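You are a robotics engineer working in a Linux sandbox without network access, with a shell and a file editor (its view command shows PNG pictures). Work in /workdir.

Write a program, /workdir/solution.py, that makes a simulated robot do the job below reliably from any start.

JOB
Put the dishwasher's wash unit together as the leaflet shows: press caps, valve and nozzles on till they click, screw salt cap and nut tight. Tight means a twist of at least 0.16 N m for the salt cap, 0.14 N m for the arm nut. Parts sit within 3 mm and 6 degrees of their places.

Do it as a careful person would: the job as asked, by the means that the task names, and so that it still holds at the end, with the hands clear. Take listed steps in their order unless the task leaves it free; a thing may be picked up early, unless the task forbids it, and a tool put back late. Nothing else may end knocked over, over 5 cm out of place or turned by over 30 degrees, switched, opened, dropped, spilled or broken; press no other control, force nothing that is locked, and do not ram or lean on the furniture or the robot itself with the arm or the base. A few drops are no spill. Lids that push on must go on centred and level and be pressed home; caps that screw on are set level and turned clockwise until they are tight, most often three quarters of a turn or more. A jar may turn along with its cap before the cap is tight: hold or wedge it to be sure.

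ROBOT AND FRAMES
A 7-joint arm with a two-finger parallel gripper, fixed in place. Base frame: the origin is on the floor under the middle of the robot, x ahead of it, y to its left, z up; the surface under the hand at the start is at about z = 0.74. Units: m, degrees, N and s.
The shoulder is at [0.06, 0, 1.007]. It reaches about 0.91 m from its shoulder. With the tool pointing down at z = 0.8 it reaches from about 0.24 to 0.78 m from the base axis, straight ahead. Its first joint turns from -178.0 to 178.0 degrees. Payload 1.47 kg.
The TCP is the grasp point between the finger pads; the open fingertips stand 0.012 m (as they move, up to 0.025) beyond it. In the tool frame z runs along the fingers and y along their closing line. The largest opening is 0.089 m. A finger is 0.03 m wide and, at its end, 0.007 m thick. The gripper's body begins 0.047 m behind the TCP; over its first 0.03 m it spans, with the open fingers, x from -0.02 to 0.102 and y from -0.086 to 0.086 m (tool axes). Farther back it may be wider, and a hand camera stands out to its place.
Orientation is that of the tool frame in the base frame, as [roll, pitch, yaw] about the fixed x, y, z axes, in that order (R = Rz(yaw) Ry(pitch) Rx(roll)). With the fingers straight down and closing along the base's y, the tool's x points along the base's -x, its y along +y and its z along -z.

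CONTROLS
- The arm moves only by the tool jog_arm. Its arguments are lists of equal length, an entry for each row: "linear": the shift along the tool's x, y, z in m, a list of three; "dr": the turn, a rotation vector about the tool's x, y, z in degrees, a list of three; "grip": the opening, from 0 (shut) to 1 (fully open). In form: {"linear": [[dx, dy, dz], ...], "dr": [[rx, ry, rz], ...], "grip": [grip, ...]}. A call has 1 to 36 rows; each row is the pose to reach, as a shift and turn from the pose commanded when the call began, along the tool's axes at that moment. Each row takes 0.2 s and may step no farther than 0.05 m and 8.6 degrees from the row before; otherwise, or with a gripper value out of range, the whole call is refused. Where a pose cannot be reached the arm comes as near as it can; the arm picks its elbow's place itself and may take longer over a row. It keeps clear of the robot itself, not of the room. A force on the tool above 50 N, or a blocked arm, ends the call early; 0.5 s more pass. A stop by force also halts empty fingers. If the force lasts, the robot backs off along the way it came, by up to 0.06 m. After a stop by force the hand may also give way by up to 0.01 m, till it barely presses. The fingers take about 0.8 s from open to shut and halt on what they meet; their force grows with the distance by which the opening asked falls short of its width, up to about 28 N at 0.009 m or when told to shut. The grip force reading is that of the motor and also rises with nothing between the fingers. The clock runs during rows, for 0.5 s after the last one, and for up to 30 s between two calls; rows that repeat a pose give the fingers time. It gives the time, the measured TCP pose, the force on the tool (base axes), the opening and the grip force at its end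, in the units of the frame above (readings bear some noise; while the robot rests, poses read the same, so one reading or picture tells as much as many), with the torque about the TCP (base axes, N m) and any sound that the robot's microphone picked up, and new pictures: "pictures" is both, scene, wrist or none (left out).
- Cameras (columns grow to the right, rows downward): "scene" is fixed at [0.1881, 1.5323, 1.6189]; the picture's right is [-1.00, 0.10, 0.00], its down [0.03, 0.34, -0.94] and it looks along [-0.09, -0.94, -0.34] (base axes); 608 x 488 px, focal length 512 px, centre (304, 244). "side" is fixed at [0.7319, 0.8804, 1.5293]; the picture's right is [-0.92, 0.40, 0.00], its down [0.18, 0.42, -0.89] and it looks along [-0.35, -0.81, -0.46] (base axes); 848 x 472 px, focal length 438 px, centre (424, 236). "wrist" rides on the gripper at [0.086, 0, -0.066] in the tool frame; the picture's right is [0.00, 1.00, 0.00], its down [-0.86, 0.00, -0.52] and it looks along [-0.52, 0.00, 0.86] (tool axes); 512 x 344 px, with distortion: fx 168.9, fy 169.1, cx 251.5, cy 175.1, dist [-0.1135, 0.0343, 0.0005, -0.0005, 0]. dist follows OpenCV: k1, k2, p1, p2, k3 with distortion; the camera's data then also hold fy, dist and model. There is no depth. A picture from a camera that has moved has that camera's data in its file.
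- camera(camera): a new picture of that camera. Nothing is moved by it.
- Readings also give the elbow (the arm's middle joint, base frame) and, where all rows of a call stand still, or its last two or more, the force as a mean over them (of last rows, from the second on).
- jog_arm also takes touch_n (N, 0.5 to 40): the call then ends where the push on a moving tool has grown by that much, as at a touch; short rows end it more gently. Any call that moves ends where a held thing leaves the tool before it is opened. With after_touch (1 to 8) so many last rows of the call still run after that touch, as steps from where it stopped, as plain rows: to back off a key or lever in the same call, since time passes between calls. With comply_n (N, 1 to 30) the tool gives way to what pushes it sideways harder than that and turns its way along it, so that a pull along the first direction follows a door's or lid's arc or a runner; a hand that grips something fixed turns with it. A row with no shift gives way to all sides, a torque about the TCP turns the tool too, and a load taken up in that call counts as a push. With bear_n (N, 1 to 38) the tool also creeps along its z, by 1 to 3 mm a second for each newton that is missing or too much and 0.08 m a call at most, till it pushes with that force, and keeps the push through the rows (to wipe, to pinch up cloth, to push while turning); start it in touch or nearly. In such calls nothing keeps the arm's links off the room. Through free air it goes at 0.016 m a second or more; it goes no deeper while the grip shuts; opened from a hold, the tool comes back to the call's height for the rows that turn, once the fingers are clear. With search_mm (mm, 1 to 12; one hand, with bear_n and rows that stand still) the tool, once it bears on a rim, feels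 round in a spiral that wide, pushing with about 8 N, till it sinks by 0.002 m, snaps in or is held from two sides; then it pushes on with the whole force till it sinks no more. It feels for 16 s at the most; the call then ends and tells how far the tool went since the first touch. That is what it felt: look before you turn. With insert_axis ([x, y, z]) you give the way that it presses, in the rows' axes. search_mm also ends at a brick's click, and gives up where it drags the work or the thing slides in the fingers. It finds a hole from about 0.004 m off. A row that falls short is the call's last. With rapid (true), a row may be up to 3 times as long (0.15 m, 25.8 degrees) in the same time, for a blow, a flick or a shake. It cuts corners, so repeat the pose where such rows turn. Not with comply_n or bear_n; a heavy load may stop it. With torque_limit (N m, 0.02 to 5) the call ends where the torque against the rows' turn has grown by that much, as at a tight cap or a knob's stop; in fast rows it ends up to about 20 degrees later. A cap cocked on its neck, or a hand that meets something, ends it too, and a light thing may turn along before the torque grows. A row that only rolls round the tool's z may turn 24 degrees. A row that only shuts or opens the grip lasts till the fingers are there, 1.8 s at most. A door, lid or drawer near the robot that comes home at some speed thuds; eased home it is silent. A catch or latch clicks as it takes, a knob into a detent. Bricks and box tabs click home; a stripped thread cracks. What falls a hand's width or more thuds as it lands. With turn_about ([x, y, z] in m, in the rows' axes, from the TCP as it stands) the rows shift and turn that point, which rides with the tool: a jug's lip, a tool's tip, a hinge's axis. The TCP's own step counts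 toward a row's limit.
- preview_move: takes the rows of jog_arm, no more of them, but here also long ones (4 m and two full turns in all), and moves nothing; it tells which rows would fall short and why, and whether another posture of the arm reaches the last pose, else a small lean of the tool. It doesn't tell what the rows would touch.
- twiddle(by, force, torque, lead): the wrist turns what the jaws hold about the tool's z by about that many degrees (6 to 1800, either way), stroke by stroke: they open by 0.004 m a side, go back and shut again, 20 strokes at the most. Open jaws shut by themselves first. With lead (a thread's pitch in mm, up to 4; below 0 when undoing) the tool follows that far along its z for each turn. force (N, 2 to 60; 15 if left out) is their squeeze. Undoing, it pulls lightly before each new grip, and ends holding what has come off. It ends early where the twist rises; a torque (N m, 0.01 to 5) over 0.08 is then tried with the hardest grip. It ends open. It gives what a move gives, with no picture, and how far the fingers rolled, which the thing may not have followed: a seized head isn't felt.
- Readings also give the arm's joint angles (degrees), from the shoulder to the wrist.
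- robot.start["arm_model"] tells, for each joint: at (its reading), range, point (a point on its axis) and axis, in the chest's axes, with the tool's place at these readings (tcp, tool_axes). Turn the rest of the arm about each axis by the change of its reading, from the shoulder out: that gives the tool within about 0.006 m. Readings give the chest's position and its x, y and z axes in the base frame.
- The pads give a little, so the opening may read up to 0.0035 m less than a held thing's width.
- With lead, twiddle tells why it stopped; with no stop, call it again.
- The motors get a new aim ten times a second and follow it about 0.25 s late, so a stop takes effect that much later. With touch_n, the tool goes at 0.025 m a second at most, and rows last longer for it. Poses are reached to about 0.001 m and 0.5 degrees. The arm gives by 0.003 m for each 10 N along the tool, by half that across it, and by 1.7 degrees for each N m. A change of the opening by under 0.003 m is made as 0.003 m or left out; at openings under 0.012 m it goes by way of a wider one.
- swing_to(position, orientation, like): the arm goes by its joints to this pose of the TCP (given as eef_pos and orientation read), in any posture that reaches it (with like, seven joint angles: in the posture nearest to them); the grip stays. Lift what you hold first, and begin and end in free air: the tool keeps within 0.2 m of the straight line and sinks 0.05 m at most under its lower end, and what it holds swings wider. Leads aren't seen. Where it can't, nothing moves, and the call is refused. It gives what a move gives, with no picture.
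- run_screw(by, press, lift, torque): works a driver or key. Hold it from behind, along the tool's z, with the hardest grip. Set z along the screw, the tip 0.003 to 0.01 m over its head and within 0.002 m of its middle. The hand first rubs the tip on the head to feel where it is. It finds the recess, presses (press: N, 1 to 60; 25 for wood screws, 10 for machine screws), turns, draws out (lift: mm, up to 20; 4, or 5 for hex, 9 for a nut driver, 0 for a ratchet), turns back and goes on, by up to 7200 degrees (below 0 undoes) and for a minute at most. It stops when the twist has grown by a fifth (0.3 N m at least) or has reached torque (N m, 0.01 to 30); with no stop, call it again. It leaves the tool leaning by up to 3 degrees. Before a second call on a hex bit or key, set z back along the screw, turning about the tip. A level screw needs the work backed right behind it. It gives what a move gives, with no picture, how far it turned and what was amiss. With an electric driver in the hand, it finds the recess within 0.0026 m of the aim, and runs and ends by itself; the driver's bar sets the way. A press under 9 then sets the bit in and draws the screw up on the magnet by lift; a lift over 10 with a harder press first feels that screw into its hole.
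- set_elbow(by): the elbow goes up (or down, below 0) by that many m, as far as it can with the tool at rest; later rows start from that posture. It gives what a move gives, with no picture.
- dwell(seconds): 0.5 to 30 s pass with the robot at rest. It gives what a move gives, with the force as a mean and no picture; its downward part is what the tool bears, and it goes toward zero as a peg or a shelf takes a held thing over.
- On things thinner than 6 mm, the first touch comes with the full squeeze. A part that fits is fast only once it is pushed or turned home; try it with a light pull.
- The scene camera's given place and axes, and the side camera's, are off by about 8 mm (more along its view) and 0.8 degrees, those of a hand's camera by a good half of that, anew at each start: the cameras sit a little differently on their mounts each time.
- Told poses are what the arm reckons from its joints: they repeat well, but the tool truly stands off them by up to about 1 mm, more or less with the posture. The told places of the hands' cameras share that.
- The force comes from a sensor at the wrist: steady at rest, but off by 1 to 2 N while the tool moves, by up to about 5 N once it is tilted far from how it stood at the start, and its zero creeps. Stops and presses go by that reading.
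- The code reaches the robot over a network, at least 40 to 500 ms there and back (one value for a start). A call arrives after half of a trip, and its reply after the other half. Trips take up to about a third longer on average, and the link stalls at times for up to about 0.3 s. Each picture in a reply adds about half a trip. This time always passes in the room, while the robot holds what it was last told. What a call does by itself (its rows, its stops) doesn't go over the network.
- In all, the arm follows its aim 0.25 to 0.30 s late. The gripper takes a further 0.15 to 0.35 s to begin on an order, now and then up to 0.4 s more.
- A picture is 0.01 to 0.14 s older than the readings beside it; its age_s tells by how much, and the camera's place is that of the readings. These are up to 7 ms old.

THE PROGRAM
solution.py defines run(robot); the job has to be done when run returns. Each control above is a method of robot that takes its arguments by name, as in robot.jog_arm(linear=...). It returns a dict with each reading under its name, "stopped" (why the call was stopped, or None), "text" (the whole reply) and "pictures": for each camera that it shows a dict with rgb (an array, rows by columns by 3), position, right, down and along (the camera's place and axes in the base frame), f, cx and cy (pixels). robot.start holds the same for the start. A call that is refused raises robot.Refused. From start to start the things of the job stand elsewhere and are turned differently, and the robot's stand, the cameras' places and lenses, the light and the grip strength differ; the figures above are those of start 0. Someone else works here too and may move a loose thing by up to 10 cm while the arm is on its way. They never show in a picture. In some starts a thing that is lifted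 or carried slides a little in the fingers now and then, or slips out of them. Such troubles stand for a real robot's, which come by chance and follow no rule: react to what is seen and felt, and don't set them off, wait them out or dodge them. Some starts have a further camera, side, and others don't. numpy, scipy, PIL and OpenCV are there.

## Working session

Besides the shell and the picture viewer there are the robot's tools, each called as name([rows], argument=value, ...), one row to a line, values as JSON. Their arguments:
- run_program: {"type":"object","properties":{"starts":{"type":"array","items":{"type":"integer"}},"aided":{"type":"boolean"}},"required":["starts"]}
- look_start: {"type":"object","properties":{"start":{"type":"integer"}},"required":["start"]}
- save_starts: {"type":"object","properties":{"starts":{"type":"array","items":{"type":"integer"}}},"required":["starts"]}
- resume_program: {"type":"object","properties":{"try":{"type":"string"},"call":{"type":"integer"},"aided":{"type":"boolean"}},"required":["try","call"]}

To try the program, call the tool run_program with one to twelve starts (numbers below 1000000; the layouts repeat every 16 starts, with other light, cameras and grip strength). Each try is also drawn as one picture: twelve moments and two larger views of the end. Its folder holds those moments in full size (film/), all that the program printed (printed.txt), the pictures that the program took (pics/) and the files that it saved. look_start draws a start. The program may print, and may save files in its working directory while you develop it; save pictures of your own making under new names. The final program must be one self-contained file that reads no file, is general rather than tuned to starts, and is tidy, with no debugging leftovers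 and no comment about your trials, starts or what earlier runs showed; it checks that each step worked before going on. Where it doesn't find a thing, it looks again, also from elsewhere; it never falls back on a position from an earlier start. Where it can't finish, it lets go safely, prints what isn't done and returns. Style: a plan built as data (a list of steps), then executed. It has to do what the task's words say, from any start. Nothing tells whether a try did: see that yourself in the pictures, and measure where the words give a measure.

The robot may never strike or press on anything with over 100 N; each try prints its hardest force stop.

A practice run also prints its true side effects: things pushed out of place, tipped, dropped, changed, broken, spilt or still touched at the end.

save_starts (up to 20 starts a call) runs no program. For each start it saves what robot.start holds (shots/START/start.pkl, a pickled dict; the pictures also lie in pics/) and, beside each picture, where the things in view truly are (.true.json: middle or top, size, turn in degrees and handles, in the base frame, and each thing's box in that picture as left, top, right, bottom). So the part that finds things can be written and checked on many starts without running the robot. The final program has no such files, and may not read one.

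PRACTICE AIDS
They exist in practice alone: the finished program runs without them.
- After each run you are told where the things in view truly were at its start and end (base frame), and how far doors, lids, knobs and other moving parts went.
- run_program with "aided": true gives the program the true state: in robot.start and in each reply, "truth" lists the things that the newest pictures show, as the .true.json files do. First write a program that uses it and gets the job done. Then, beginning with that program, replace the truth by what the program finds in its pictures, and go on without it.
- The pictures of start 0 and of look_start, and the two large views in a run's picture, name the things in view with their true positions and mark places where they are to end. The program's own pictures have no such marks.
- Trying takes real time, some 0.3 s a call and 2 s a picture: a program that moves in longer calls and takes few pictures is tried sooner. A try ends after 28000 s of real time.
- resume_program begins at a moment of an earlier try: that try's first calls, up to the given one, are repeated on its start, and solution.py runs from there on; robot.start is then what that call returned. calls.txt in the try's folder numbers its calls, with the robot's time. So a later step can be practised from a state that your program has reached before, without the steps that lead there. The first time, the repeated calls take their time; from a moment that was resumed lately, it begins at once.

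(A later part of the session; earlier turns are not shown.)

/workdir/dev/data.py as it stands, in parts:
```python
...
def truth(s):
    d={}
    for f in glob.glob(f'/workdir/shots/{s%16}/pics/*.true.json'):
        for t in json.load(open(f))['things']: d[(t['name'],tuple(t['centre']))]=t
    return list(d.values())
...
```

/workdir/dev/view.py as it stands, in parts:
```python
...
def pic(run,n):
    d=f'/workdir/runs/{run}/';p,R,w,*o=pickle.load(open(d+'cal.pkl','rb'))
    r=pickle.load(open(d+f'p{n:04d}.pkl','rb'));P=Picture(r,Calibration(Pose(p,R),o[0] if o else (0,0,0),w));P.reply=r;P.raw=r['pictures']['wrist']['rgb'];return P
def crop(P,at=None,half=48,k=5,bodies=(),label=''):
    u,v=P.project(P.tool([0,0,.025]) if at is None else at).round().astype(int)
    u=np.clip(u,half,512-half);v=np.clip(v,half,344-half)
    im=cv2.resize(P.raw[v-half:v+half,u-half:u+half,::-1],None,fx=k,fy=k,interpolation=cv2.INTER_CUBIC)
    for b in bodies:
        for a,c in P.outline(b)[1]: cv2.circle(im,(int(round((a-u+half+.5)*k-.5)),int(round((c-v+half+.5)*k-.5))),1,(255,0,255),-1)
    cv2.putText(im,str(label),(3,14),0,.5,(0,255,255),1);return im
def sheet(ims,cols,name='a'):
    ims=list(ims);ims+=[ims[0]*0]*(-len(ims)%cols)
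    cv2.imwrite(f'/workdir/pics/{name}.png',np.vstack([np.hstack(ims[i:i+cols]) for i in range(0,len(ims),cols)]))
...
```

```bash
cd /workdir; python3 dev/noz.py 009 "nozzle|valve" | grep -E "SNAP|top|chk" | cut -c1-210 | head -90
```

```text
 0 #229 -32 t0  sl-0.3 sp(+0.0,+0.0) | -0.5 1.4/4 k4.6 2.6/9 k4.7 3.7/12 5.0/19 top4.3 SNAP chk1.0
 0 #665 -45 t0 y1 l0.9 m0.63 sl+0.4 sp(+0.0,+0.0) | -0.2 0.6/4 k2.0 1.5/7 k3.7 2.3/11 3.2/16 top-1.9 chk0.0 chk0.0 chk0.0 ! show in its place
 0 #768 -45 t0 y-9 l0.8 m0.54 sl+0.4 sp(-0.1,+1.3) | 0.3 1.0/4 k3.0 2.2/7 k3.1 3.1/12 4.8/17 top5.9 SNAP chk0.9
 0 #818 45 t0 y-16 l0.3 m0.72 sl-0.2 sp(+0.0,+0.0) | 0.7 1.2/3 k3.5 2.5/7 k3.4 4.2/11 SNAP 8.5/12 chk0.8
 0 #845 -77 t0 y-13 l0.4 m0.79 sl+0.3 sp(+0.0,+0.0) | 1.9 2.5/4 k4.6 3.6/7 k2.3 4.8/11 6.8/16 top4.5 SNAP chk0.9
 1 #228 -32 t0  sl-0.0 sp(+0.0,+0.0) | -0.5 0.5/3 k5.4 1.8/6 k5.6 3.3/9 4.4/16 top4.9 SNAP chk0.9
 1 #460 -45 t0 y1 l0.6 m0.75 sl-0.9 sp(+2.2,-0.8) | 0.6 0.7/3 k4.8 1.6/5 k6.0 2.4/8 4.5/14 top6.2 SNAP chk0.7
 1 #494 45 t0 y0 l0.6 m0.77 sl-0.1 sp(+0.0,+0.0) | 0.5 1.4/3 k3.2 1.9/6 k5.2 2.7/10 SNAP 8.5/10 chk0.9
 2 #185 -32 t0  sl-0.0 sp(+0.0,+0.0) | 1.1 1.5/4 k5.8 3.0/6 k5.8 4.0/9 SNAP 8.4/13 chk0.9
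 2 #372 -45 t0 y-5 l0.2 m0.60 sl-0.1 sp(+0.0,+0.0) | 0.1 0.5/3 k5.0 1.9/6 k4.0 2.7/9 4.4/14 top5.3 SNAP chk0.8
 2 #407 45 t0 y-4 l0.1 m0.66 sl+0.1 sp(+0.0,+0.0) | 0.2 1.1/4 k3.4 1.9/7 k5.4 2.8/11 4.6/17 top5.7 SNAP chk0.9
 2 #607 -77 t0 y-5 l0.6 m0.58 sl-0.2 sp(+0.0,+0.0) | 1.5 1.9/3 k3.6 2.6/8 k4.6 2.9/10 3.7/16 top-1.6 chk0.0 chk0.0 chk0.0 ! show in its place
 2 #668 -77 t0 y-5 l0.7 m0.56 sl+0.5 sp(+0.0,+0.0) | 1.5 2.3/3 k4.5 3.2/5 k5.7 4.3/9 5.6/16 top4.3 SNAP chk0.9
 3 #240 -32 t0  sl+0.5 sp(+0.0,+0.0) | -0.4 0.4/3 k4.6 2.4/5 k3.9 4.0/10 SNAP 8.8/12 chk0.8
 3 #606 -45 t0 y0 l0.8 m0.69 sl-0.8 sp(+0.0,+0.0) | 0.7 1.3/4 k3.8 2.1/6 k3.8 2.9/10 4.7/16 top5.7 SNAP chk0.9
 3 #640 45 t0 y-2 l0.0 m0.64 sl-0.1 sp(+0.0,+0.0) | 0.2 0.9/3 k3.3 1.7/6 k2.7 2.6/10 3.7/17 top1.5 !oes not click home
 3 #741 45 t0 y0 l0.3 m0.65 sl-0.0 sp(+0.6,+1.2) | 0.4 0.5/3 k2.8 1.9/6 k2.9 2.8/11 4.5/17 top5.7 SNAP chk0.9
 3 #794 -77 t0 y1 l0.5 m0.83 sl-0.9 sp(+0.0,+0.0) | 1.6 2.2/4 k3.8 3.3/6 k2.2 4.5/11 6.3/16 top4.8 SNAP chk0.9
 3 #1036 -109 t0 y-1 l0.8 m0.91 sl-0.7 sp(+0.0,+0.0) | 3.1 3.7/3 k3.7 5.5/6 k3.6 7.3/10 9.3/14 top3.1 SNAP chk0.9
 4 #223 -32 t0  sl-0.3 sp(+1.5,+1.9) | -0.5 0.4/4 k4.4 2.3/6 k6.0 2.9/11 4.7/17 top6.0 SNAP chk0.9
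 4 #409 -45 t0 y0 l0.6 m0.58 sl+0.8 sp(+0.0,+0.0) | 0.0 1.0/4 k3.4 1.7/7 k3.8 2.6/12 4.4/17 top5.1 SNAP chk0.9
 4 #444 45 t0 y1 l0.1 m0.73 sl-0.0 sp(-2.4,-0.5) | 0.0 0.5/4 k4.1 2.1/7 k4.3 2.7/12 4.4/17 top5.8 SNAP chk0.9
 4 #566 -77 t0 y5 l0.1 m0.71 sl+1.1 sp(-0.6,+1.1) | 1.4 2.2/3 k5.1 3.5/6 k4.0 4.5/9 6.3/15 top4.7 SNAP chk0.9
 4 #601 77 t0 y7 l0.8 m0.84 sl-0.0 sp(-1.9,-1.5) | 2.0 2.5/4 k3.8 4.1/7 k4.6 4.8/12 6.7/16 top4.9 SNAP chk0.9
 4 #683 -109 t0 y-2 l0.7 m0.80 sl+0.4 sp(+0.0,+0.0) | 3.2 3.6/3 k3.7 4.9/7 k3.9 5.2/10 6.5/17 top-1.5 chk0.0 chk0.0 chk0.0 ! show in its place
 4 #1053 109 t0 y5 l0.7 m0.92 sl+0.1 sp(-0.7,+2.3) | 2.6 3.4/3 k3.3 4.7/10 k3.4 5.3/12 6.8/17 top-0.9 chk0.0 chk0.0 chk0.0 ! show in its place
 5 #811 -32 t0  sl+0.8 sp(+2.2,+1.0) | 1.4 1.8/4 k3.5 3.3/7 k5.8 7.0/9 SNAP 8.2/16 chk0.8
 5 #1761 -45 t0 y-15 l0.8 m0.67 sl+0.2 sp(-0.7,-1.1) | -0.2 0.6/4 k3.4 1.5/6 k3.2 2.5/11 3.4/18 top3.1 !oes not click home
 5 #1832 -45 t0 y-14 l0.8 m0.67 sl+0.1 sp(-0.7,-1.1) | 0.4 1.4/3 k3.3 2.5/7 k3.7 4.0/9 SNAP 8.8/11 chk0.9
 5 #1859 45 t0 y-15 l0.6 m0.68 sl+0.2 sp(-0.1,-2.4) | -0.0 0.6/4 k1.9 1.0/8 k2.8 1.1/11 1.5/19 top-3.3 chk0.0 chk0.0 chk0.0 ! show in its place
 6 #180 -32 t0  sl-0.1 sp(+0.0,+0.0) | -0.6 0.4/3 k4.4 1.8/7 k4.1 2.3/11 4.1/17 top6.3 SNAP chk0.9
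 6 #525 -45 t0 y-0 l0.7 m0.69 sl+0.7 sp(+0.9,+2.2) | 0.3 0.7/4 k1.6 2.1/5 k3.8 3.0/8 SNAP 8.3/11 chk0.9
 6 #552 45 t0 y-6 l0.4 m0.69 sl+0.2 sp(+0.0,+0.0) | 0.5 0.8/3 k3.5 1.9/6 k4.1 2.8/10 4.9/15 top6.4 SNAP chk0.9
 6 #586 -77 t0 y-4 l0.2 m0.72 sl+0.8 sp(-1.6,-1.8) | 1.5 2.2/3 k5.0 3.5/6 k3.5 4.3/8 6.8/14 top4.6 SNAP chk0.9
 6 #620 77 t0 y-5 l0.3 m0.77 sl+0.3 sp(+0.0,+0.0) | 1.6 2.4/3 k4.2 3.8/7 k4.1 5.5/10 7.2/15 top5.0 SNAP chk0.9
 6 #689 -109 t0 y-3 l1.1 m0.83 sl+0.8 sp(+0.0,+0.0) | 2.7 3.4/3 k1.7 4.1/7 k2.5 5.0/10 5.8/14 top2.7 THUD !oes not click home
 7 #203 -32 t0  sl+0.0 sp(+0.0,+0.0) | 0.4 0.7/4 k6.0 1.6/6 k5.9 2.1/9 4.1/14 top5.7 SNAP chk0.9
 7 #394 -45 t0 y-0 l0.8 m0.79 sl+0.4 sp(+1.1,-2.1) | -0.8 0.2/3 k3.3 1.7/5 k4.8 2.4/9 3.4/15 top5.3 SNAP chk0.9
 7 #429 45 t0 y4 l0.6 m0.79 sl-0.5 sp(+0.0,+0.0) | 0.3 0.6/3 k3.4 1.8/6 k4.6 2.6/10 4.4/14 top5.6 SNAP chk0.9
 7 #463 -77 t0 y3 l0.2 m0.74 sl+0.4 sp(-1.9,-1.4) | 1.5 1.9/2 k3.4 3.6/5 k4.7 4.5/9 6.7/14 top4.3 SNAP chk0.9
 7 #498 77 t0 y6 l0.2 m0.81 sl-0.5 sp(+0.0,+0.0) | 1.8 2.5/3 k3.2 3.9/6 k4.4 4.9/10 6.8/14 top4.2 SNAP chk0.9
 9 #228 -32 t0  sl-0.5 sp(+1.7,+1.7) | 1.2 1.8/3 k6.8 2.6/6 k4.2 4.3/10 SNAP 8.4/11 chk0.9
 9 #555 -45 t0 y0 l1.1 m0.68 sl-0.0 sp(+0.0,+0.0) | -0.3 0.5/4 k4.6 1.3/6 k4.9 2.2/10 2.9/16 top-2.4 chk0.2 chk0.1 chk0.1 ! show in its place
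 9 #696 -45 t0 y-0 l0.9 m0.74 sl-1.2 sp(+1.6,-1.7) | 0.4 0.6/3 k1.5 2.6/5 k5.1 3.4/9 5.4/14 top5.8 SNAP chk0.9
 9 #983 45 t0 y4 l1.2 m0.68 sl-0.6 sp(+0.0,+0.0) | 0.2 0.4/3 k2.6 0.8/7 k4.9 1.0/10 1.3/14 top5.5 !oes not click home
 9 #1294 -109 t0 y32 l0.2 m0.74 sl+0.1 sp(+0.3,-1.3) | 2.2 2.8/4 k1.9 3.0/7 k2.1 3.3/11 4.0/17 top2.8 !oes not click home
10 #193 -32 t0  sl-0.0 sp(+0.0,+0.0) | -0.5 1.2/3 k2.7 1.9/6 k4.1 3.7/12 SNAP 8.2/11 chk0.9
10 #391 -45 t0 y-1 l0.1 m0.70 sl+0.0 sp(+0.0,+0.0) | 0.4 1.0/4 k5.2 2.1/7 k5.6 2.6/10 4.6/15 top5.8 SNAP chk0.9
10 #425 45 t0 y1 l1.7 m0.81 sl-0.9 sp(-1.4,+1.9) | 0.7 1.2/4 k4.4 2.0/6 k3.9 2.9/10 5.1/14 top5.4 SNAP chk0.9
10 #459 -77 t0 y0 l0.2 m0.72 sl+0.0 sp(+0.0,+0.0) | 1.4 2.2/3 k5.4 3.3/6 k5.3 4.4/11 6.3/15 top4.5 SNAP chk0.9
10 #782 -109 t0 y-10 l0.1 m0.83 sl+0.2 sp(+0.0,+0.0) | 2.6 3.5/3 k3.2 5.3/6 k3.8 6.8/11 9.0/15 top2.9 SNAP chk0.9
12 #216 -32 t0  sl+0.1 sp(-2.1,-1.1) | -0.4 -0.3/5 k5.8 1.9/6 k5.5 3.6/9 SNAP 8.4/9 chk0.8
12 #373 -45 t0 y1 l1.0 m0.71 sl+0.1 sp(+0.0,+0.0) | 0.4 1.5/3 k3.5 2.2/6 k3.3 3.9/10 SNAP 8.5/12 chk0.8
12 #415 45 t0 y0 l0.0 m0.60 sl-0.4 sp(+0.0,+0.0) | -0.3 0.7/4 k4.5 1.8/7 k4.8 2.7/13 4.2/19 top6.3 SNAP chk0.9
12 #450 -77 t0 y-0 l0.2 m0.65 sl-0.1 sp(+0.0,+0.0) | 1.1 1.8/3 k4.3 3.3/7 k3.9 3.9/10 5.5/17 top-3.3 chk0.3 chk0.3 chk0.2 ! show in its place
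12 #910 -109 t0 y28 l0.6 m0.71 sl+0.4 sp(+0.1,+1.3) | 2.0 2.2/3 k4.6 3.9/6 k4.9 4.5/10 6.2/15 top3.7 SNAP  chk0.9
12 #945 109 t0 y29 l0.4 m0.77 sl-0.0 sp(-1.9,-1.5) | 2.9 3.5/3 k3.5 5.5/6 k2.6 6.7/10 9.4/16 top3.1 SNAP  chk0.9
15 #203 -32 t0  sl-0.2 sp(+0.0,+0.0) | -0.3 0.5/3 k3.9 2.2/8 k4.7 3.3/11 4.8/18 top5.2 SNAP chk0.9
15 #583 -45 t0 y-0 l1.1 m0.47 sl+1.0 sp(+0.0,+0.0) | -0.1 0.7/3 k4.8 1.6/7 k4.8 2.4/11 4.4/17 top6.0 SNAP chk0.9
15 #618 45 t0 y-1 l0.5 m0.69 sl-0.3 sp(+2.1,-1.1) | 0.9 1.2/4 k4.7 2.4/9 k4.0 3.1/13 5.2/18 top5.9 SNAP chk0.9
15 #652 -77 t0 y-2 l0.3 m0.65 sl+1.1 sp(+0.0,+0.0) | 1.2 1.9/3 k1.8 2.3/7 k2.5 3.1/12 3.6/18 top4.8 !oes not click home
15 #919 -109 t0 y77 l0.4 m0.80 sl+0.6 sp(+0.0,+0.0) | 1.0 2.2/2 k4.6 5.1/5 k3.2 6.7/9 8.9/13 top3.2 SNAP chk0.9
```

```bash
cd /workdir
for s in 0 1 2 3 4 5 6 7 9 10 12 15; do echo "--- $s"; awk '/^=====/{h=$0} /TROUBLE|GIVEN/{ if (h !~ /nozzle/) print NR": "substr(h,7,26)" |"$0}' runs/009_start$s/log.txt | cut -c1-150; done
```

```text
--- 0
525: lay the coarse filter (-88 |   TROUBLE the coarse filter does not go onto its seat
563: lay the coarse filter (-88 |   TROUBLE the part slipped out of the fingers
653: lay the coarse filter (-88 |   TROUBLE the coarse filter does not stay in its place
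702: lay the coarse filter (-88 |   TROUBLE the coarse filter does not stay in its place
805: lay the coarse filter (-88 |   TROUBLE the coarse filter does not stay in its place
806: lay the coarse filter (-88 |   GIVEN UP
--- 1
482: lay the sump sieve (72, -5 |   TROUBLE the sump sieve does not go onto its seat
--- 2
--- 3
470: lay the sump sieve (72, -5 |   TROUBLE the sump sieve does not stay in its place
519: lay the sump sieve (72, -5 |   TROUBLE the sump sieve does not stay in its place
568: lay the sump sieve (72, -5 |   TROUBLE the sump sieve does not stay in its place
--- 4
--- 5
72: lay the salt strainer (96, |   TROUBLE the arm did not get there (it fell short)
180: lay the salt strainer (96, |   TROUBLE the salt strainer does not go onto its seat
216: lay the salt strainer (96, |   TROUBLE the fingers met something beside the salt strainer
245: lay the salt strainer (96, |   TROUBLE the fingers met something beside the salt strainer
274: lay the salt strainer (96, |   TROUBLE the fingers met something beside the salt strainer
275: lay the salt strainer (96, |   GIVEN UP
366: screw the salt cap (96, 52 |   TROUBLE the salt cap does not go onto its seat
437: screw the salt cap (96, 52 |   TROUBLE the salt cap does not go onto its seat
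500: screw the salt cap (96, 52 |   TROUBLE the salt cap does not go onto its seat
563: screw the salt cap (96, 52 |   TROUBLE the salt cap does not go onto its seat
626: screw the salt cap (96, 52 |   TROUBLE the salt cap does not go onto its seat
627: screw the salt cap (96, 52 |   GIVEN UP
761: lay the fine filter (-88,  |   TROUBLE the fine filter was not found
823: lay the fine filter (-88,  |   TROUBLE the fine filter was not found
885: lay the fine filter (-88,  |   TROUBLE the fine filter was not found
947: lay the fine filter (-88,  |   TROUBLE the fine filter was not found
1009: lay the fine filter (-88,  |   TROUBLE the fine filter was not found
1010: lay the fine filter (-88,  |   GIVEN UP
1104: lay the sump sieve (72, -5 |   TROUBLE the sump sieve does not show in its place
1199: lay the sump sieve (72, -5 |   TROUBLE the sump sieve does not show in its place
1252: lay the sump sieve (72, -5 |   TROUBLE the sump sieve does not stay in its place
1304: lay the sump sieve (72, -5 |   TROUBLE the sump sieve does not stay in its place
1413: lay the sump sieve (72, -5 |   TROUBLE the sump sieve does not show in its place
1414: lay the sump sieve (72, -5 |   GIVEN UP
--- 6
400: lay the sump sieve (72, -5 |   TROUBLE the sump sieve does not stay in its place
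452: lay the sump sieve (72, -5 |   TROUBLE the sump sieve does not stay in its place
504: lay the sump sieve (72, -5 |   TROUBLE the sump sieve does not stay in its place
556: lay the sump sieve (72, -5 |   TROUBLE the sump sieve does not stay in its place
608: lay the sump sieve (72, -5 |   TROUBLE the sump sieve does not stay in its place
609: lay the sump sieve (72, -5 |   GIVEN UP
--- 7
--- 9
452: lay the sump sieve (72, -5 |   TROUBLE the sump sieve does not stay in its place
504: lay the sump sieve (72, -5 |   TROUBLE the sump sieve does not stay in its place
556: lay the sump sieve (72, -5 |   TROUBLE the sump sieve does not stay in its place
608: lay the sump sieve (72, -5 |   TROUBLE the sump sieve does not stay in its place
654: lay the sump sieve (72, -5 |   TROUBLE the sump sieve does not stay in its place
655: lay the sump sieve (72, -5 |   GIVEN UP
--- 10
--- 12
--- 15
469: lay the sump sieve (72, -5 |   TROUBLE the sump sieve does not go onto its seat
525: lay the sump sieve (72, -5 |   TROUBLE the sump sieve does not stay in its place
571: lay the sump sieve (72, -5 |   TROUBLE the sump sieve does not stay in its place
617: lay the sump sieve (72, -5 |   TROUBLE the sump sieve does not stay in its place
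```

```bash
cd /workdir; sed -n 345,400p runs/009_start6/log.txt | cut -c1-170; echo; sed -n 425,482p runs/009_start1/log.txt | cut -c1-170; cat dev/data.py dev/hov.py
```

```text
  #202 t465 jog_arm 6  p[481.9, 390.5, 834.4] F[1.7, 1.2, 20.1] Tz-0.03 w0.0/22 j3,7 44,49
   press 26 F [ 1.79  0.78 20.18] at [0.68 0.56 4.51]
  #203 t467 jog_arm 6  p[482.8, 390.6, 830.6] F[6.0, 4.4, 21.9] Tz-0.01 w0.0/22 j3,7 44,50 heard: snap
   press 32 F [ 6.15  4.04 22.04] at [1.58 0.66 0.71]
  #204 t469 jog_arm 9  p[482.6, 390.4, 830.8] F[3.7, 3.0, 7.5] Tz-0.01 w0.0/22 j3,7 43,49
  #205 t471 jog_arm 5  p[479.4, 387.7, 869.8] F[-0.2, 0.2, -0.5] Tz-0.02 w0.0/23 j3,7 45,47
  #206 picture
   base [ 0.25 -0.01 -0.26] 0.03 0.98 136
   check [-0.72 -0.58  0.95] 0.0 0.86
===== lay the sump sieve (72, -52)
  #207 t477 jog_arm 18  p[176.2, 693.9, 810.1] F[-0.2, 0.4, -0.3] Tz-0.02 w0.0/23 j3,7 44,42
  #208 picture
   nadir [ 1.23 -3.48 -0.57] 0.86 0.86
  #209 t479 jog_arm 4  p[178.6, 690.3, 810.9] F[-0.3, 0.3, -0.2] Tz-0.01 w0.0/22 j3,7 44,42
  #210 picture
   nadir [ 1.14  0.07 -2.7 ] 0.97 0.97
  #211 t482 jog_arm 8  p[226.5, 752.8, 798.2] F[-0.2, 0.4, -0.2] Tz-0.04 w38.8/0 j3,7 36,48
  #212 picture
   hover [-2.02 -0.85  0.03] 0.97
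  #213 t484 jog_arm 6 {'touch_n': 4} p[226.6, 752.6, 775.6] F[-0.2, 0.2, 0.0] Tz-0.03 w38.8/0 j3,7 35,49
  #214 t486 jog_arm 1  p[226.8, 752.7, 776.1] F[-0.1, 0.4, 0.8] Tz-0.03 w30.0/28 j3,7 35,49
   in hand [-3.05 -0.59 33.06] roll -25 tilt 20
  #215 picture
   seen -1.58 [-8.1 -0.   0.5] 0.94 69
  #216 t489 jog_arm 9  p[183.2, 659.6, 796.4] F[-0.1, 0.2, -0.5] Tz-0.03 w30.0/28 j3,7 38,65
  #217 t492 jog_arm 17 {'touch_n': 3} p[183.3, 660.0, 776.4] F[-0.1, 0.6, 0.6] Tz-0.04 w30.0/28 j3,7 36,66 stopped in row 12: the force on the tool changed by as much as 
  #218 t494 jog_arm 1  p[183.3, 660.0, 776.4] F[-0.3, 0.4, 0.1] Tz-0.04 w38.8/0 j3,7 36,66
  #219 t496 jog_arm 5  p[183.4, 659.0, 821.1] F[-0.2, 0.2, -0.2] Tz-0.03 w38.8/0 j3,7 39,63
  #220 t500 jog_arm 15  p[256.0, 612.4, 809.4] F[-0.3, 0.5, -0.2] Tz-0.01 w38.8/0 j3,7 56,-45
  #221 picture
   nadir [-2.27  2.88 -4.06] 1.0 1.0
  #222 t502 jog_arm 4  p[254.4, 615.8, 809.8] F[0.0, 0.5, 0.0] Tz-0.01 w38.8/0 j3,7 56,-45
  #223 picture
   nadir [-1.52  1.53 -3.62] 1.0 1.0
  #224 t505 jog_arm 8  p[184.9, 670.4, 798.4] F[-0.2, 0.5, -0.2] Tz-0.01 w20.0/0 j3,7 54,-42
  #225 picture
   hover [ 4.89 -4.33 -2.3 ] 1.0
  #226 t507 jog_arm 6  p[251.9, 617.9, 810.2] F[-0.2, 0.3, 0.1] Tz-0.01 w20.0/0 j3,7 58,-45
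  #227 picture
   nadir [ 1.98 -1.72 -3.88] 1.0 1.0
  #228 t510 jog_arm 8  p[187.1, 669.1, 798.3] F[-0.2, 0.3, 0.0] Tz-0.01 w20.0/0 j3,7 54,-43
  #229 picture
   hover [ 4.27 -3.6  -3.  ] 0.98
  #230 t513 jog_arm 6  p[254.1, 615.4, 810.2] F[-0.5, 0.5, -0.3] Tz-0.02 w20.0/0 j3,7 57,-45
  #231 picture
   nadir [-0.54  0.11 -4.01] 1.0 1.0
  #232 t516 jog_arm 8  p[186.3, 668.7, 798.0] F[-0.3, 0.2, -0.1] Tz-0.01 w20.0/0 j3,7 54,-42
  #233 picture
   hover [ 3.57 -2.49 -1.79] 1.0
  #234 t518 jog_arm 6  p[253.9, 615.8, 809.6] F[-0.4, 0.3, -0.1] Tz-0.01 w20.0/0 j3,7 57,-45
  #235 picture
   nadir [ 0.16 -0.13 -4.13] 1.0 1.0
  #236 t521 jog_arm 8  p[186.3, 668.8, 797.8] F[-0.3, 0.4, -0.2] Tz-0.01 w20.0/0 j3,7 54,-43
  #237 picture
   hover [ 5.97 -4.34 -2.28] 0.98
   TROUBLE the sump sieve does not stay in its place

  #255 picture
   nadir [ 1.39 -2.98 -2.28] 0.97 0.97
  #256 t526 jog_arm 4  p[82.9, 738.5, 798.7] F[0.3, -0.4, -0.2] Tz0.02 w0.0/22 j3,7 16,46
  #257 picture
   nadir [-0.8   0.32 -0.54] 0.89 0.89
  #258 t528 jog_arm 8  p[123.5, 791.7, 798.2] F[0.7, -0.1, -0.9] Tz0.06 w38.9/0 j3,7 9,53
  #259 picture
   hover [-0.11 -0.59  0.39] 1.0
  #260 t530 jog_arm 6 {'touch_n': 4} p[123.0, 791.0, 776.2] F[1.0, -0.4, -0.8] Tz0.08 w38.9/0 j3,7 8,53
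  #261 t532 jog_arm 1  p[122.9, 791.1, 776.6] F[1.0, 0.3, 0.4] Tz0.07 w30.0/28 j3,7 8,53
   in hand [-4.71  0.23 33.95] roll -34 tilt 26
  #262 picture
   seen -0.42 [-0.7  0.4 -0.3] 1.0 70
  #263 t535 jog_arm 12  p[80.9, 670.4, 795.9] F[0.5, -0.3, -0.7] Tz0.06 w30.0/28 j3,7 6,73
  #264 t538 jog_arm 16 {'touch_n': 3} p[80.3, 671.3, 776.9] F[0.6, -0.3, -0.3] Tz0.06 w30.0/28 j3,7 5,75 stopped in row 11: the force on the tool changed by as much as wa
  #265 t539 jog_arm 1  p[80.3, 671.3, 776.8] F[0.9, -0.4, -0.5] Tz0.08 w38.9/0 j3,7 5,75
  #266 t541 jog_arm 5  p[80.3, 670.5, 821.5] F[0.6, -0.2, -0.7] Tz0.06 w38.9/0 j3,7 8,71
  #267 t545 jog_arm 18  p[171.1, 659.6, 810.2] F[0.2, -0.7, 0.6] Tz0.01 w38.9/0 j3,7 42,-70
  #268 picture
   nadir [ 0.05  0.81 -1.98] 0.86 0.86
  #269 t549 jog_arm 13  p[88.0, 679.7, 798.0] F[0.4, -0.7, 0.5] Tz0.01 w38.9/0 j3,7 48,-124
  #270 picture
   hover [ 2.53  0.48 -1.54] 0.95
  #271 t551 jog_arm 6 {'touch_n': 4} p[87.5, 679.8, 774.8] F[0.3, -0.6, 0.9] Tz0.01 w38.9/0 j3,7 49,-123
  #272 t552 jog_arm 1  p[87.5, 680.0, 775.3] F[0.3, -0.2, 0.9] Tz0.01 w30.0/28 j3,7 49,-123
   in hand [ 0.26 -0.35 31.3 ] roll 143 tilt 0
  #273 picture
   seen -0.22 [1.2 0.2 0.2] 0.91 65
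  #274 t557 jog_arm 18  p[273.9, 450.0, 828.5] F[0.3, -0.9, 0.5] Tz0.00 w30.0/28 j3,7 48,-60
  #275 picture
   seen 0.76 [-0.1 -0.  -0.3] 0.95 66
   base [ 0.33  0.08 -0.52] 0.05 0.74 85
  #276 t558 jog_arm 5  p[273.9, 450.1, 818.6] F[0.4, -0.8, 0.4] Tz0.01 w30.0/28 j3,7 47,-59
   over [-0.44  0.29] 7.3
  #277 t561 jog_arm 18 {'touch_n': 3} p[273.9, 449.9, 818.4] F[0.4, -0.8, 1.0] Tz0.00 w30.0/28 j3,7 47,-58 stopped in row 9: the force on the tool changed by as much as w
   down [-0.48  0.05] 7.1 F [0.  0.  0.6]
  #278 t562 jog_arm 3  p[274.2, 449.6, 818.2] F[-0.1, 0.2, 4.2] Tz-0.03 w30.0/28 j3,7 47,-59
  #279 t567 jog_arm 20 {'touch_n': 6} p[274.6, 449.7, 817.6] F[0.0, -0.3, 3.9] Tz-0.02 w30.0/28 j3,7 47,-59
   stirred 1 [ 0.07 -0.17] 6.3 F [-0.4  0.5  3.5]
  #280 t568 jog_arm 3  p[274.7, 449.7, 817.6] F[-0.1, -1.9, 4.7] Tz0.00 w30.0/28 j3,7 47,-59
  #281 t569 jog_arm 12 {'touch_n': 3} p[274.7, 449.8, 817.6] F[0.3, -0.5, 0.7] Tz0.00 w30.0/28 j3,7 47,-59 stopped in row 4: the force on the tool changed by as much as w
   lowered [0.16 0.  ] 6.3 F [-0.1  0.3  0.3]
  #282 t571 jog_arm 3  p[274.4, 449.8, 817.7] F[0.7, -1.3, 5.1] Tz0.04 w30.0/28 j3,7 47,-59
  #283 t574 jog_arm 20 {'touch_n': 6} p[274.5, 449.9, 817.6] F[0.4, -0.5, 2.0] Tz0.01 w30.0/28 j3,7 47,-58 stopped in row 14: the force on the tool changed by as much as 
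   stirred 2 [0.19 0.13] 6.3 F [0.  0.3 1.6]
  #284 t575 jog_arm 3  p[274.5, 450.0, 817.4] F[-0.3, -2.8, 7.0] Tz0.04 w30.0/27 j3,7 47,-58
  #285 t580 jog_arm 20 {'touch_n': 6} p[274.2, 449.8, 817.2] F[-0.2, -0.7, 6.1] Tz0.00 w30.0/28 j3,7 47,-59
   stirred 3 [-0.14 -0.01] 5.9 F [-0.6  0.1  5.7]
  #286 t581 jog_arm 2  p[274.2, 449.6, 817.2] F[-0.3, -1.8, 4.9] Tz-0.04 w30.0/28 j3,7 47,-58
  #287 t585 jog_arm 20 {'touch_n': 6} p[274.2, 450.1, 817.1] F[-0.4, -2.1, 3.4] Tz0.08 w30.0/28 j3,7 47,-58 stopped in row 15: the force on the tool changed by as much as
   stirred 4 [-0.09  0.18] 5.8 F [-0.8 -1.3  3. ]
  #288 t586 jog_arm 2  p[274.2, 449.8, 817.1] F[-1.0, -2.5, 7.6] Tz0.09 w30.0/28 j3,7 47,-58
  #289 t587 jog_arm 20 {'touch_n': 6} p[273.8, 450.6, 816.9] F[1.1, -2.0, 3.9] Tz0.07 w30.0/27 j3,7 47,-58 stopped in row 5: the force on the tool changed by as much as w
   stirred 5 [-0.49  0.68] 5.6 F [ 0.7 -1.2  3.5]
  #290 t589 jog_arm 4  p[273.6, 450.6, 816.8] F[-1.9, -0.8, 11.5] Tz-0.05 w30.0/28 j3,7 47,-59
  #291 t594 jog_arm 20 {'touch_n': 6} p[274.0, 450.3, 816.7] F[-0.4, -1.9, 12.0] Tz0.15 w30.0/28 j3,7 47,-59
   stirred 6 [-0.51  0.55] 5.4 F [-0.8 -1.1 11.6]
   TROUBLE the sump sieve does not go onto its seat
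import pickle,glob,json,sys
sys.path.insert(0,'/workdir/dev')
from sol import *
np.set_printoptions(precision=2,suppress=True,linewidth=170)
def truth(s):
    d={}
    for f in glob.glob(f'/workdir/shots/{s%16}/pics/*.true.json'):
        for t in json.load(open(f))['things']: d[(t['name'],tuple(t['centre']))]=t
    return list(d.values())
def true_base(s):
    t=[t for t in truth(s) if t['name']=='wash unit base'][0]
    return Body(BASE,standing(at_height(t['centre'],.74)-.01*level(t['yaw']+90),t['yaw']))
def load(path):
    L=[l for l in pickle.load(open(path,'rb')) if l['tag']!='start']
    P=[Picture(l,Pose(np.zeros(3)),np.ones(3)) for l in L]
    for p,l in zip(P,L): p.tag=l['tag']
    return P
def draw(p,bodies,k=2,blockers=()):
    im=cv2.resize(p.image[:,:,::-1].clip(0,255).astype(np.uint8),None,fx=k,fy=k,interpolation=2)
    cs,_=cv2.findContours(cv2.resize(p.free,None,fx=k,fy=k),cv2.RETR_LIST,1);cv2.drawContours(im,cs,-1,(255,255,0),1)
    for b in bodies:
        for u,v in p.outline(b,blockers)[1]: cv2.circle(im,(int(round((u+.5)*k-.5)),int(round((v+.5)*k-.5))),0 if k<4 else 1,(255,0,255),-1)
    return im
SETS=[(int(f.split('start')[1].split('/')[0]),f) for f in sorted(glob.glob('/workdir/runs/006_*/log.pkl'))]

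def calibrated(s,f):
    P=load(f);cal=[p for p in P if p.tag=='cal']
    b,m,q=calibrate(true_base(s),cal,Pose(np.zeros(3)))
    for p in P:p.remount(m)
    b,m,q=calibrate(b,[p for p in P if p.tag in('cal','find')],m)
    w=np.median(np.vstack([p.colours(b.pose(BASE.face)) for p in cal]),0);w/=w.mean()
    for p in P:p.remount(m);p.white=w
    return P,b
from view import *
import re
num=lambda s:[float(x) for x in re.findall(r'-?\d+\.?\d*',s)]
def hovers(run,pat='nozzle'):
    """(n, step, yaw logged, first spot, rest of the log lines)"""
    out=[];head='';n=0;lines=open(f'/workdir/runs/{run}/log.txt').read().split('\n')
    for i,l in enumerate(lines):
        t=l.strip()
        if t.endswith('picture'): n=int(t[1:].split()[0])
        if l.startswith('====='): head=t
        if t.startswith('arm '): yaw=num(t)[3]
        if t.startswith('in hand'): inh=num(t)
        if t.startswith('spot') and re.search(pat,head):
            step=[s for s in PLAN if f'===== {s} {s.at}'==head][0]
            out.append((n,step,yaw if step.on else 0,num(t)[2:],inh))
    return out
def looker(run,step,yaw,P,inh):
    L=Looker.__new__(Looker);b=L.bench=Bench();d=pickle.load(open(f'/workdir/runs/{run}/bench.pkl','rb'))
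    b.base=Body(BASE,Pose(*d['base']))
    for s,part in zip([s for s in PLAN if s.at],b.parts):
        if s is step: break
        part.put(b.seat(s));part.step=s
        if s.part=='spray arm': part.put(standing(b.seat(s).p,b.base.pose.yaw+yaw))
    L.held=part;L.load=Body(part.kind.shape,Pose(np.array([inh[0],0,inh[2]])*MM,np.diag([1.,-1,-1])))
    return L
def replay(run,n):
    h=[h for h in hovers(run,'nozzle|valve') if h[0]==n][0];P=pic(run,n);L=looker(run,h[1],h[2],P,h[4]);L.track_base(P);L.track_base(P);return L,P,h
if __name__=='__main__':
    ims=[]
    for a in sys.argv[1:]:
        s,n=a.split(':');run='009_start'+s;L,P,h=replay(run,int(n))
        ims.append(crop(P,at=P.tool([.012,0,.035]),half=32,k=5,bodies=[L.bench.part('spray arm').body,Body(L.load.shape,P.tool@L.load.pose)],label=a))
    sheet(ims,4)
```

```bash
cd /workdir/dev; python3 - <<'E'
from view import *
for t in truth(6): print(t['name'],t['centre'],t.get('size'),t.get('yaw'),{k:v for k,v in t.items() if k not in('name','centre','size','yaw','box')})
def S(run,n,at): return crop(pic(run,n),at=np.array(at),half=90,k=3,label=n)
sheet([S('009_start6',221,[.186,.668,.746]),S('009_start6',225,[.186,.668,.746]),S('009_start6',233,[.186,.668,.746]),crop(pic('009_start1',275),half=90,k=3),crop(pic('009_start1',270),half=90,k=3),crop(pic('009_start1',273),half=90,k=3)],3)
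E
```

```text
wash unit base [0.433, 0.425, 0.8] [0.28, 0.21, 0.119] -159.0 {'tilt': 0, 'foot_top_z': [0.74, 0.859]}
fine filter [0.088, 0.617, 0.76] [0.053, 0.053, 0.032] -38.0 {'tilt': 0, 'foot_top_z': [0.744, 0.776]}
coarse filter [0.156, 0.566, 0.767] [0.045, 0.045, 0.046] -38.0 {'tilt': 0, 'foot_top_z': [0.744, 0.79]}
sump sieve [0.23, 0.761, 0.755] [0.1, 0.048, 0.022] -38.0 {'tilt': 0, 'foot_top_z': [0.744, 0.766]}
drain rotor [0.142, 0.696, 0.756] [0.036, 0.036, 0.025] -38.0 {'tilt': 0, 'foot_top_z': [0.744, 0.769]}
float [0.261, 0.591, 0.754] [0.026, 0.026, 0.02] -38.0 {'tilt': 0, 'foot_top_z': [0.744, 0.764]}
salt strainer [0.714, 0.283, 0.757] [0.032, 0.032, 0.026] -112.0 {'tilt': 0, 'foot_top_z': [0.744, 0.77]}
feed tower [0.658, 0.226, 0.765] [0.03, 0.03, 0.042] -45.0 {'tilt': 0, 'foot_top_z': [0.744, 0.786]}
bearing ring [0.711, 0.166, 0.749] [0.026, 0.026, 0.01] -45.0 {'tilt': 0, 'foot_top_z': [0.744, 0.754]}
bare spray arm [0.587, 0.255, 0.755] [0.24, 0.036, 0.023] 45.0 {'tilt': 0, 'foot_top_z': [0.744, 0.767]}
drain cover [0.206, 0.647, 0.759] [0.056, 0.056, 0.031] -38.0 {'tilt': 0, 'foot_top_z': [0.744, 0.775]}
check valve [0.217, 0.531, 0.757] [0.016, 0.016, 0.026] -38.0 {'tilt': 0, 'foot_top_z': [0.744, 0.77]}
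salt cap [0.817, 0.332, 0.755] [0.052, 0.052, 0.031] -101.0 {'tilt': 0, 'foot_top_z': [0.74, 0.771]}
arm nut [0.672, 0.12, 0.753] [0.028, 0.028, 0.018] -45.0 {'tilt': 0, 'foot_top_z': [0.744, 0.762]}
nozzle [0.613, 0.206, 0.753] [0.016, 0.016, 0.018] 60.0 {'tilt': 0, 'foot_top_z': [0.744, 0.762]}
nozzle [0.576, 0.159, 0.753] [0.016, 0.016, 0.018] -45.0 {'tilt': 0, 'foot_top_z': [0.744, 0.762]}
```

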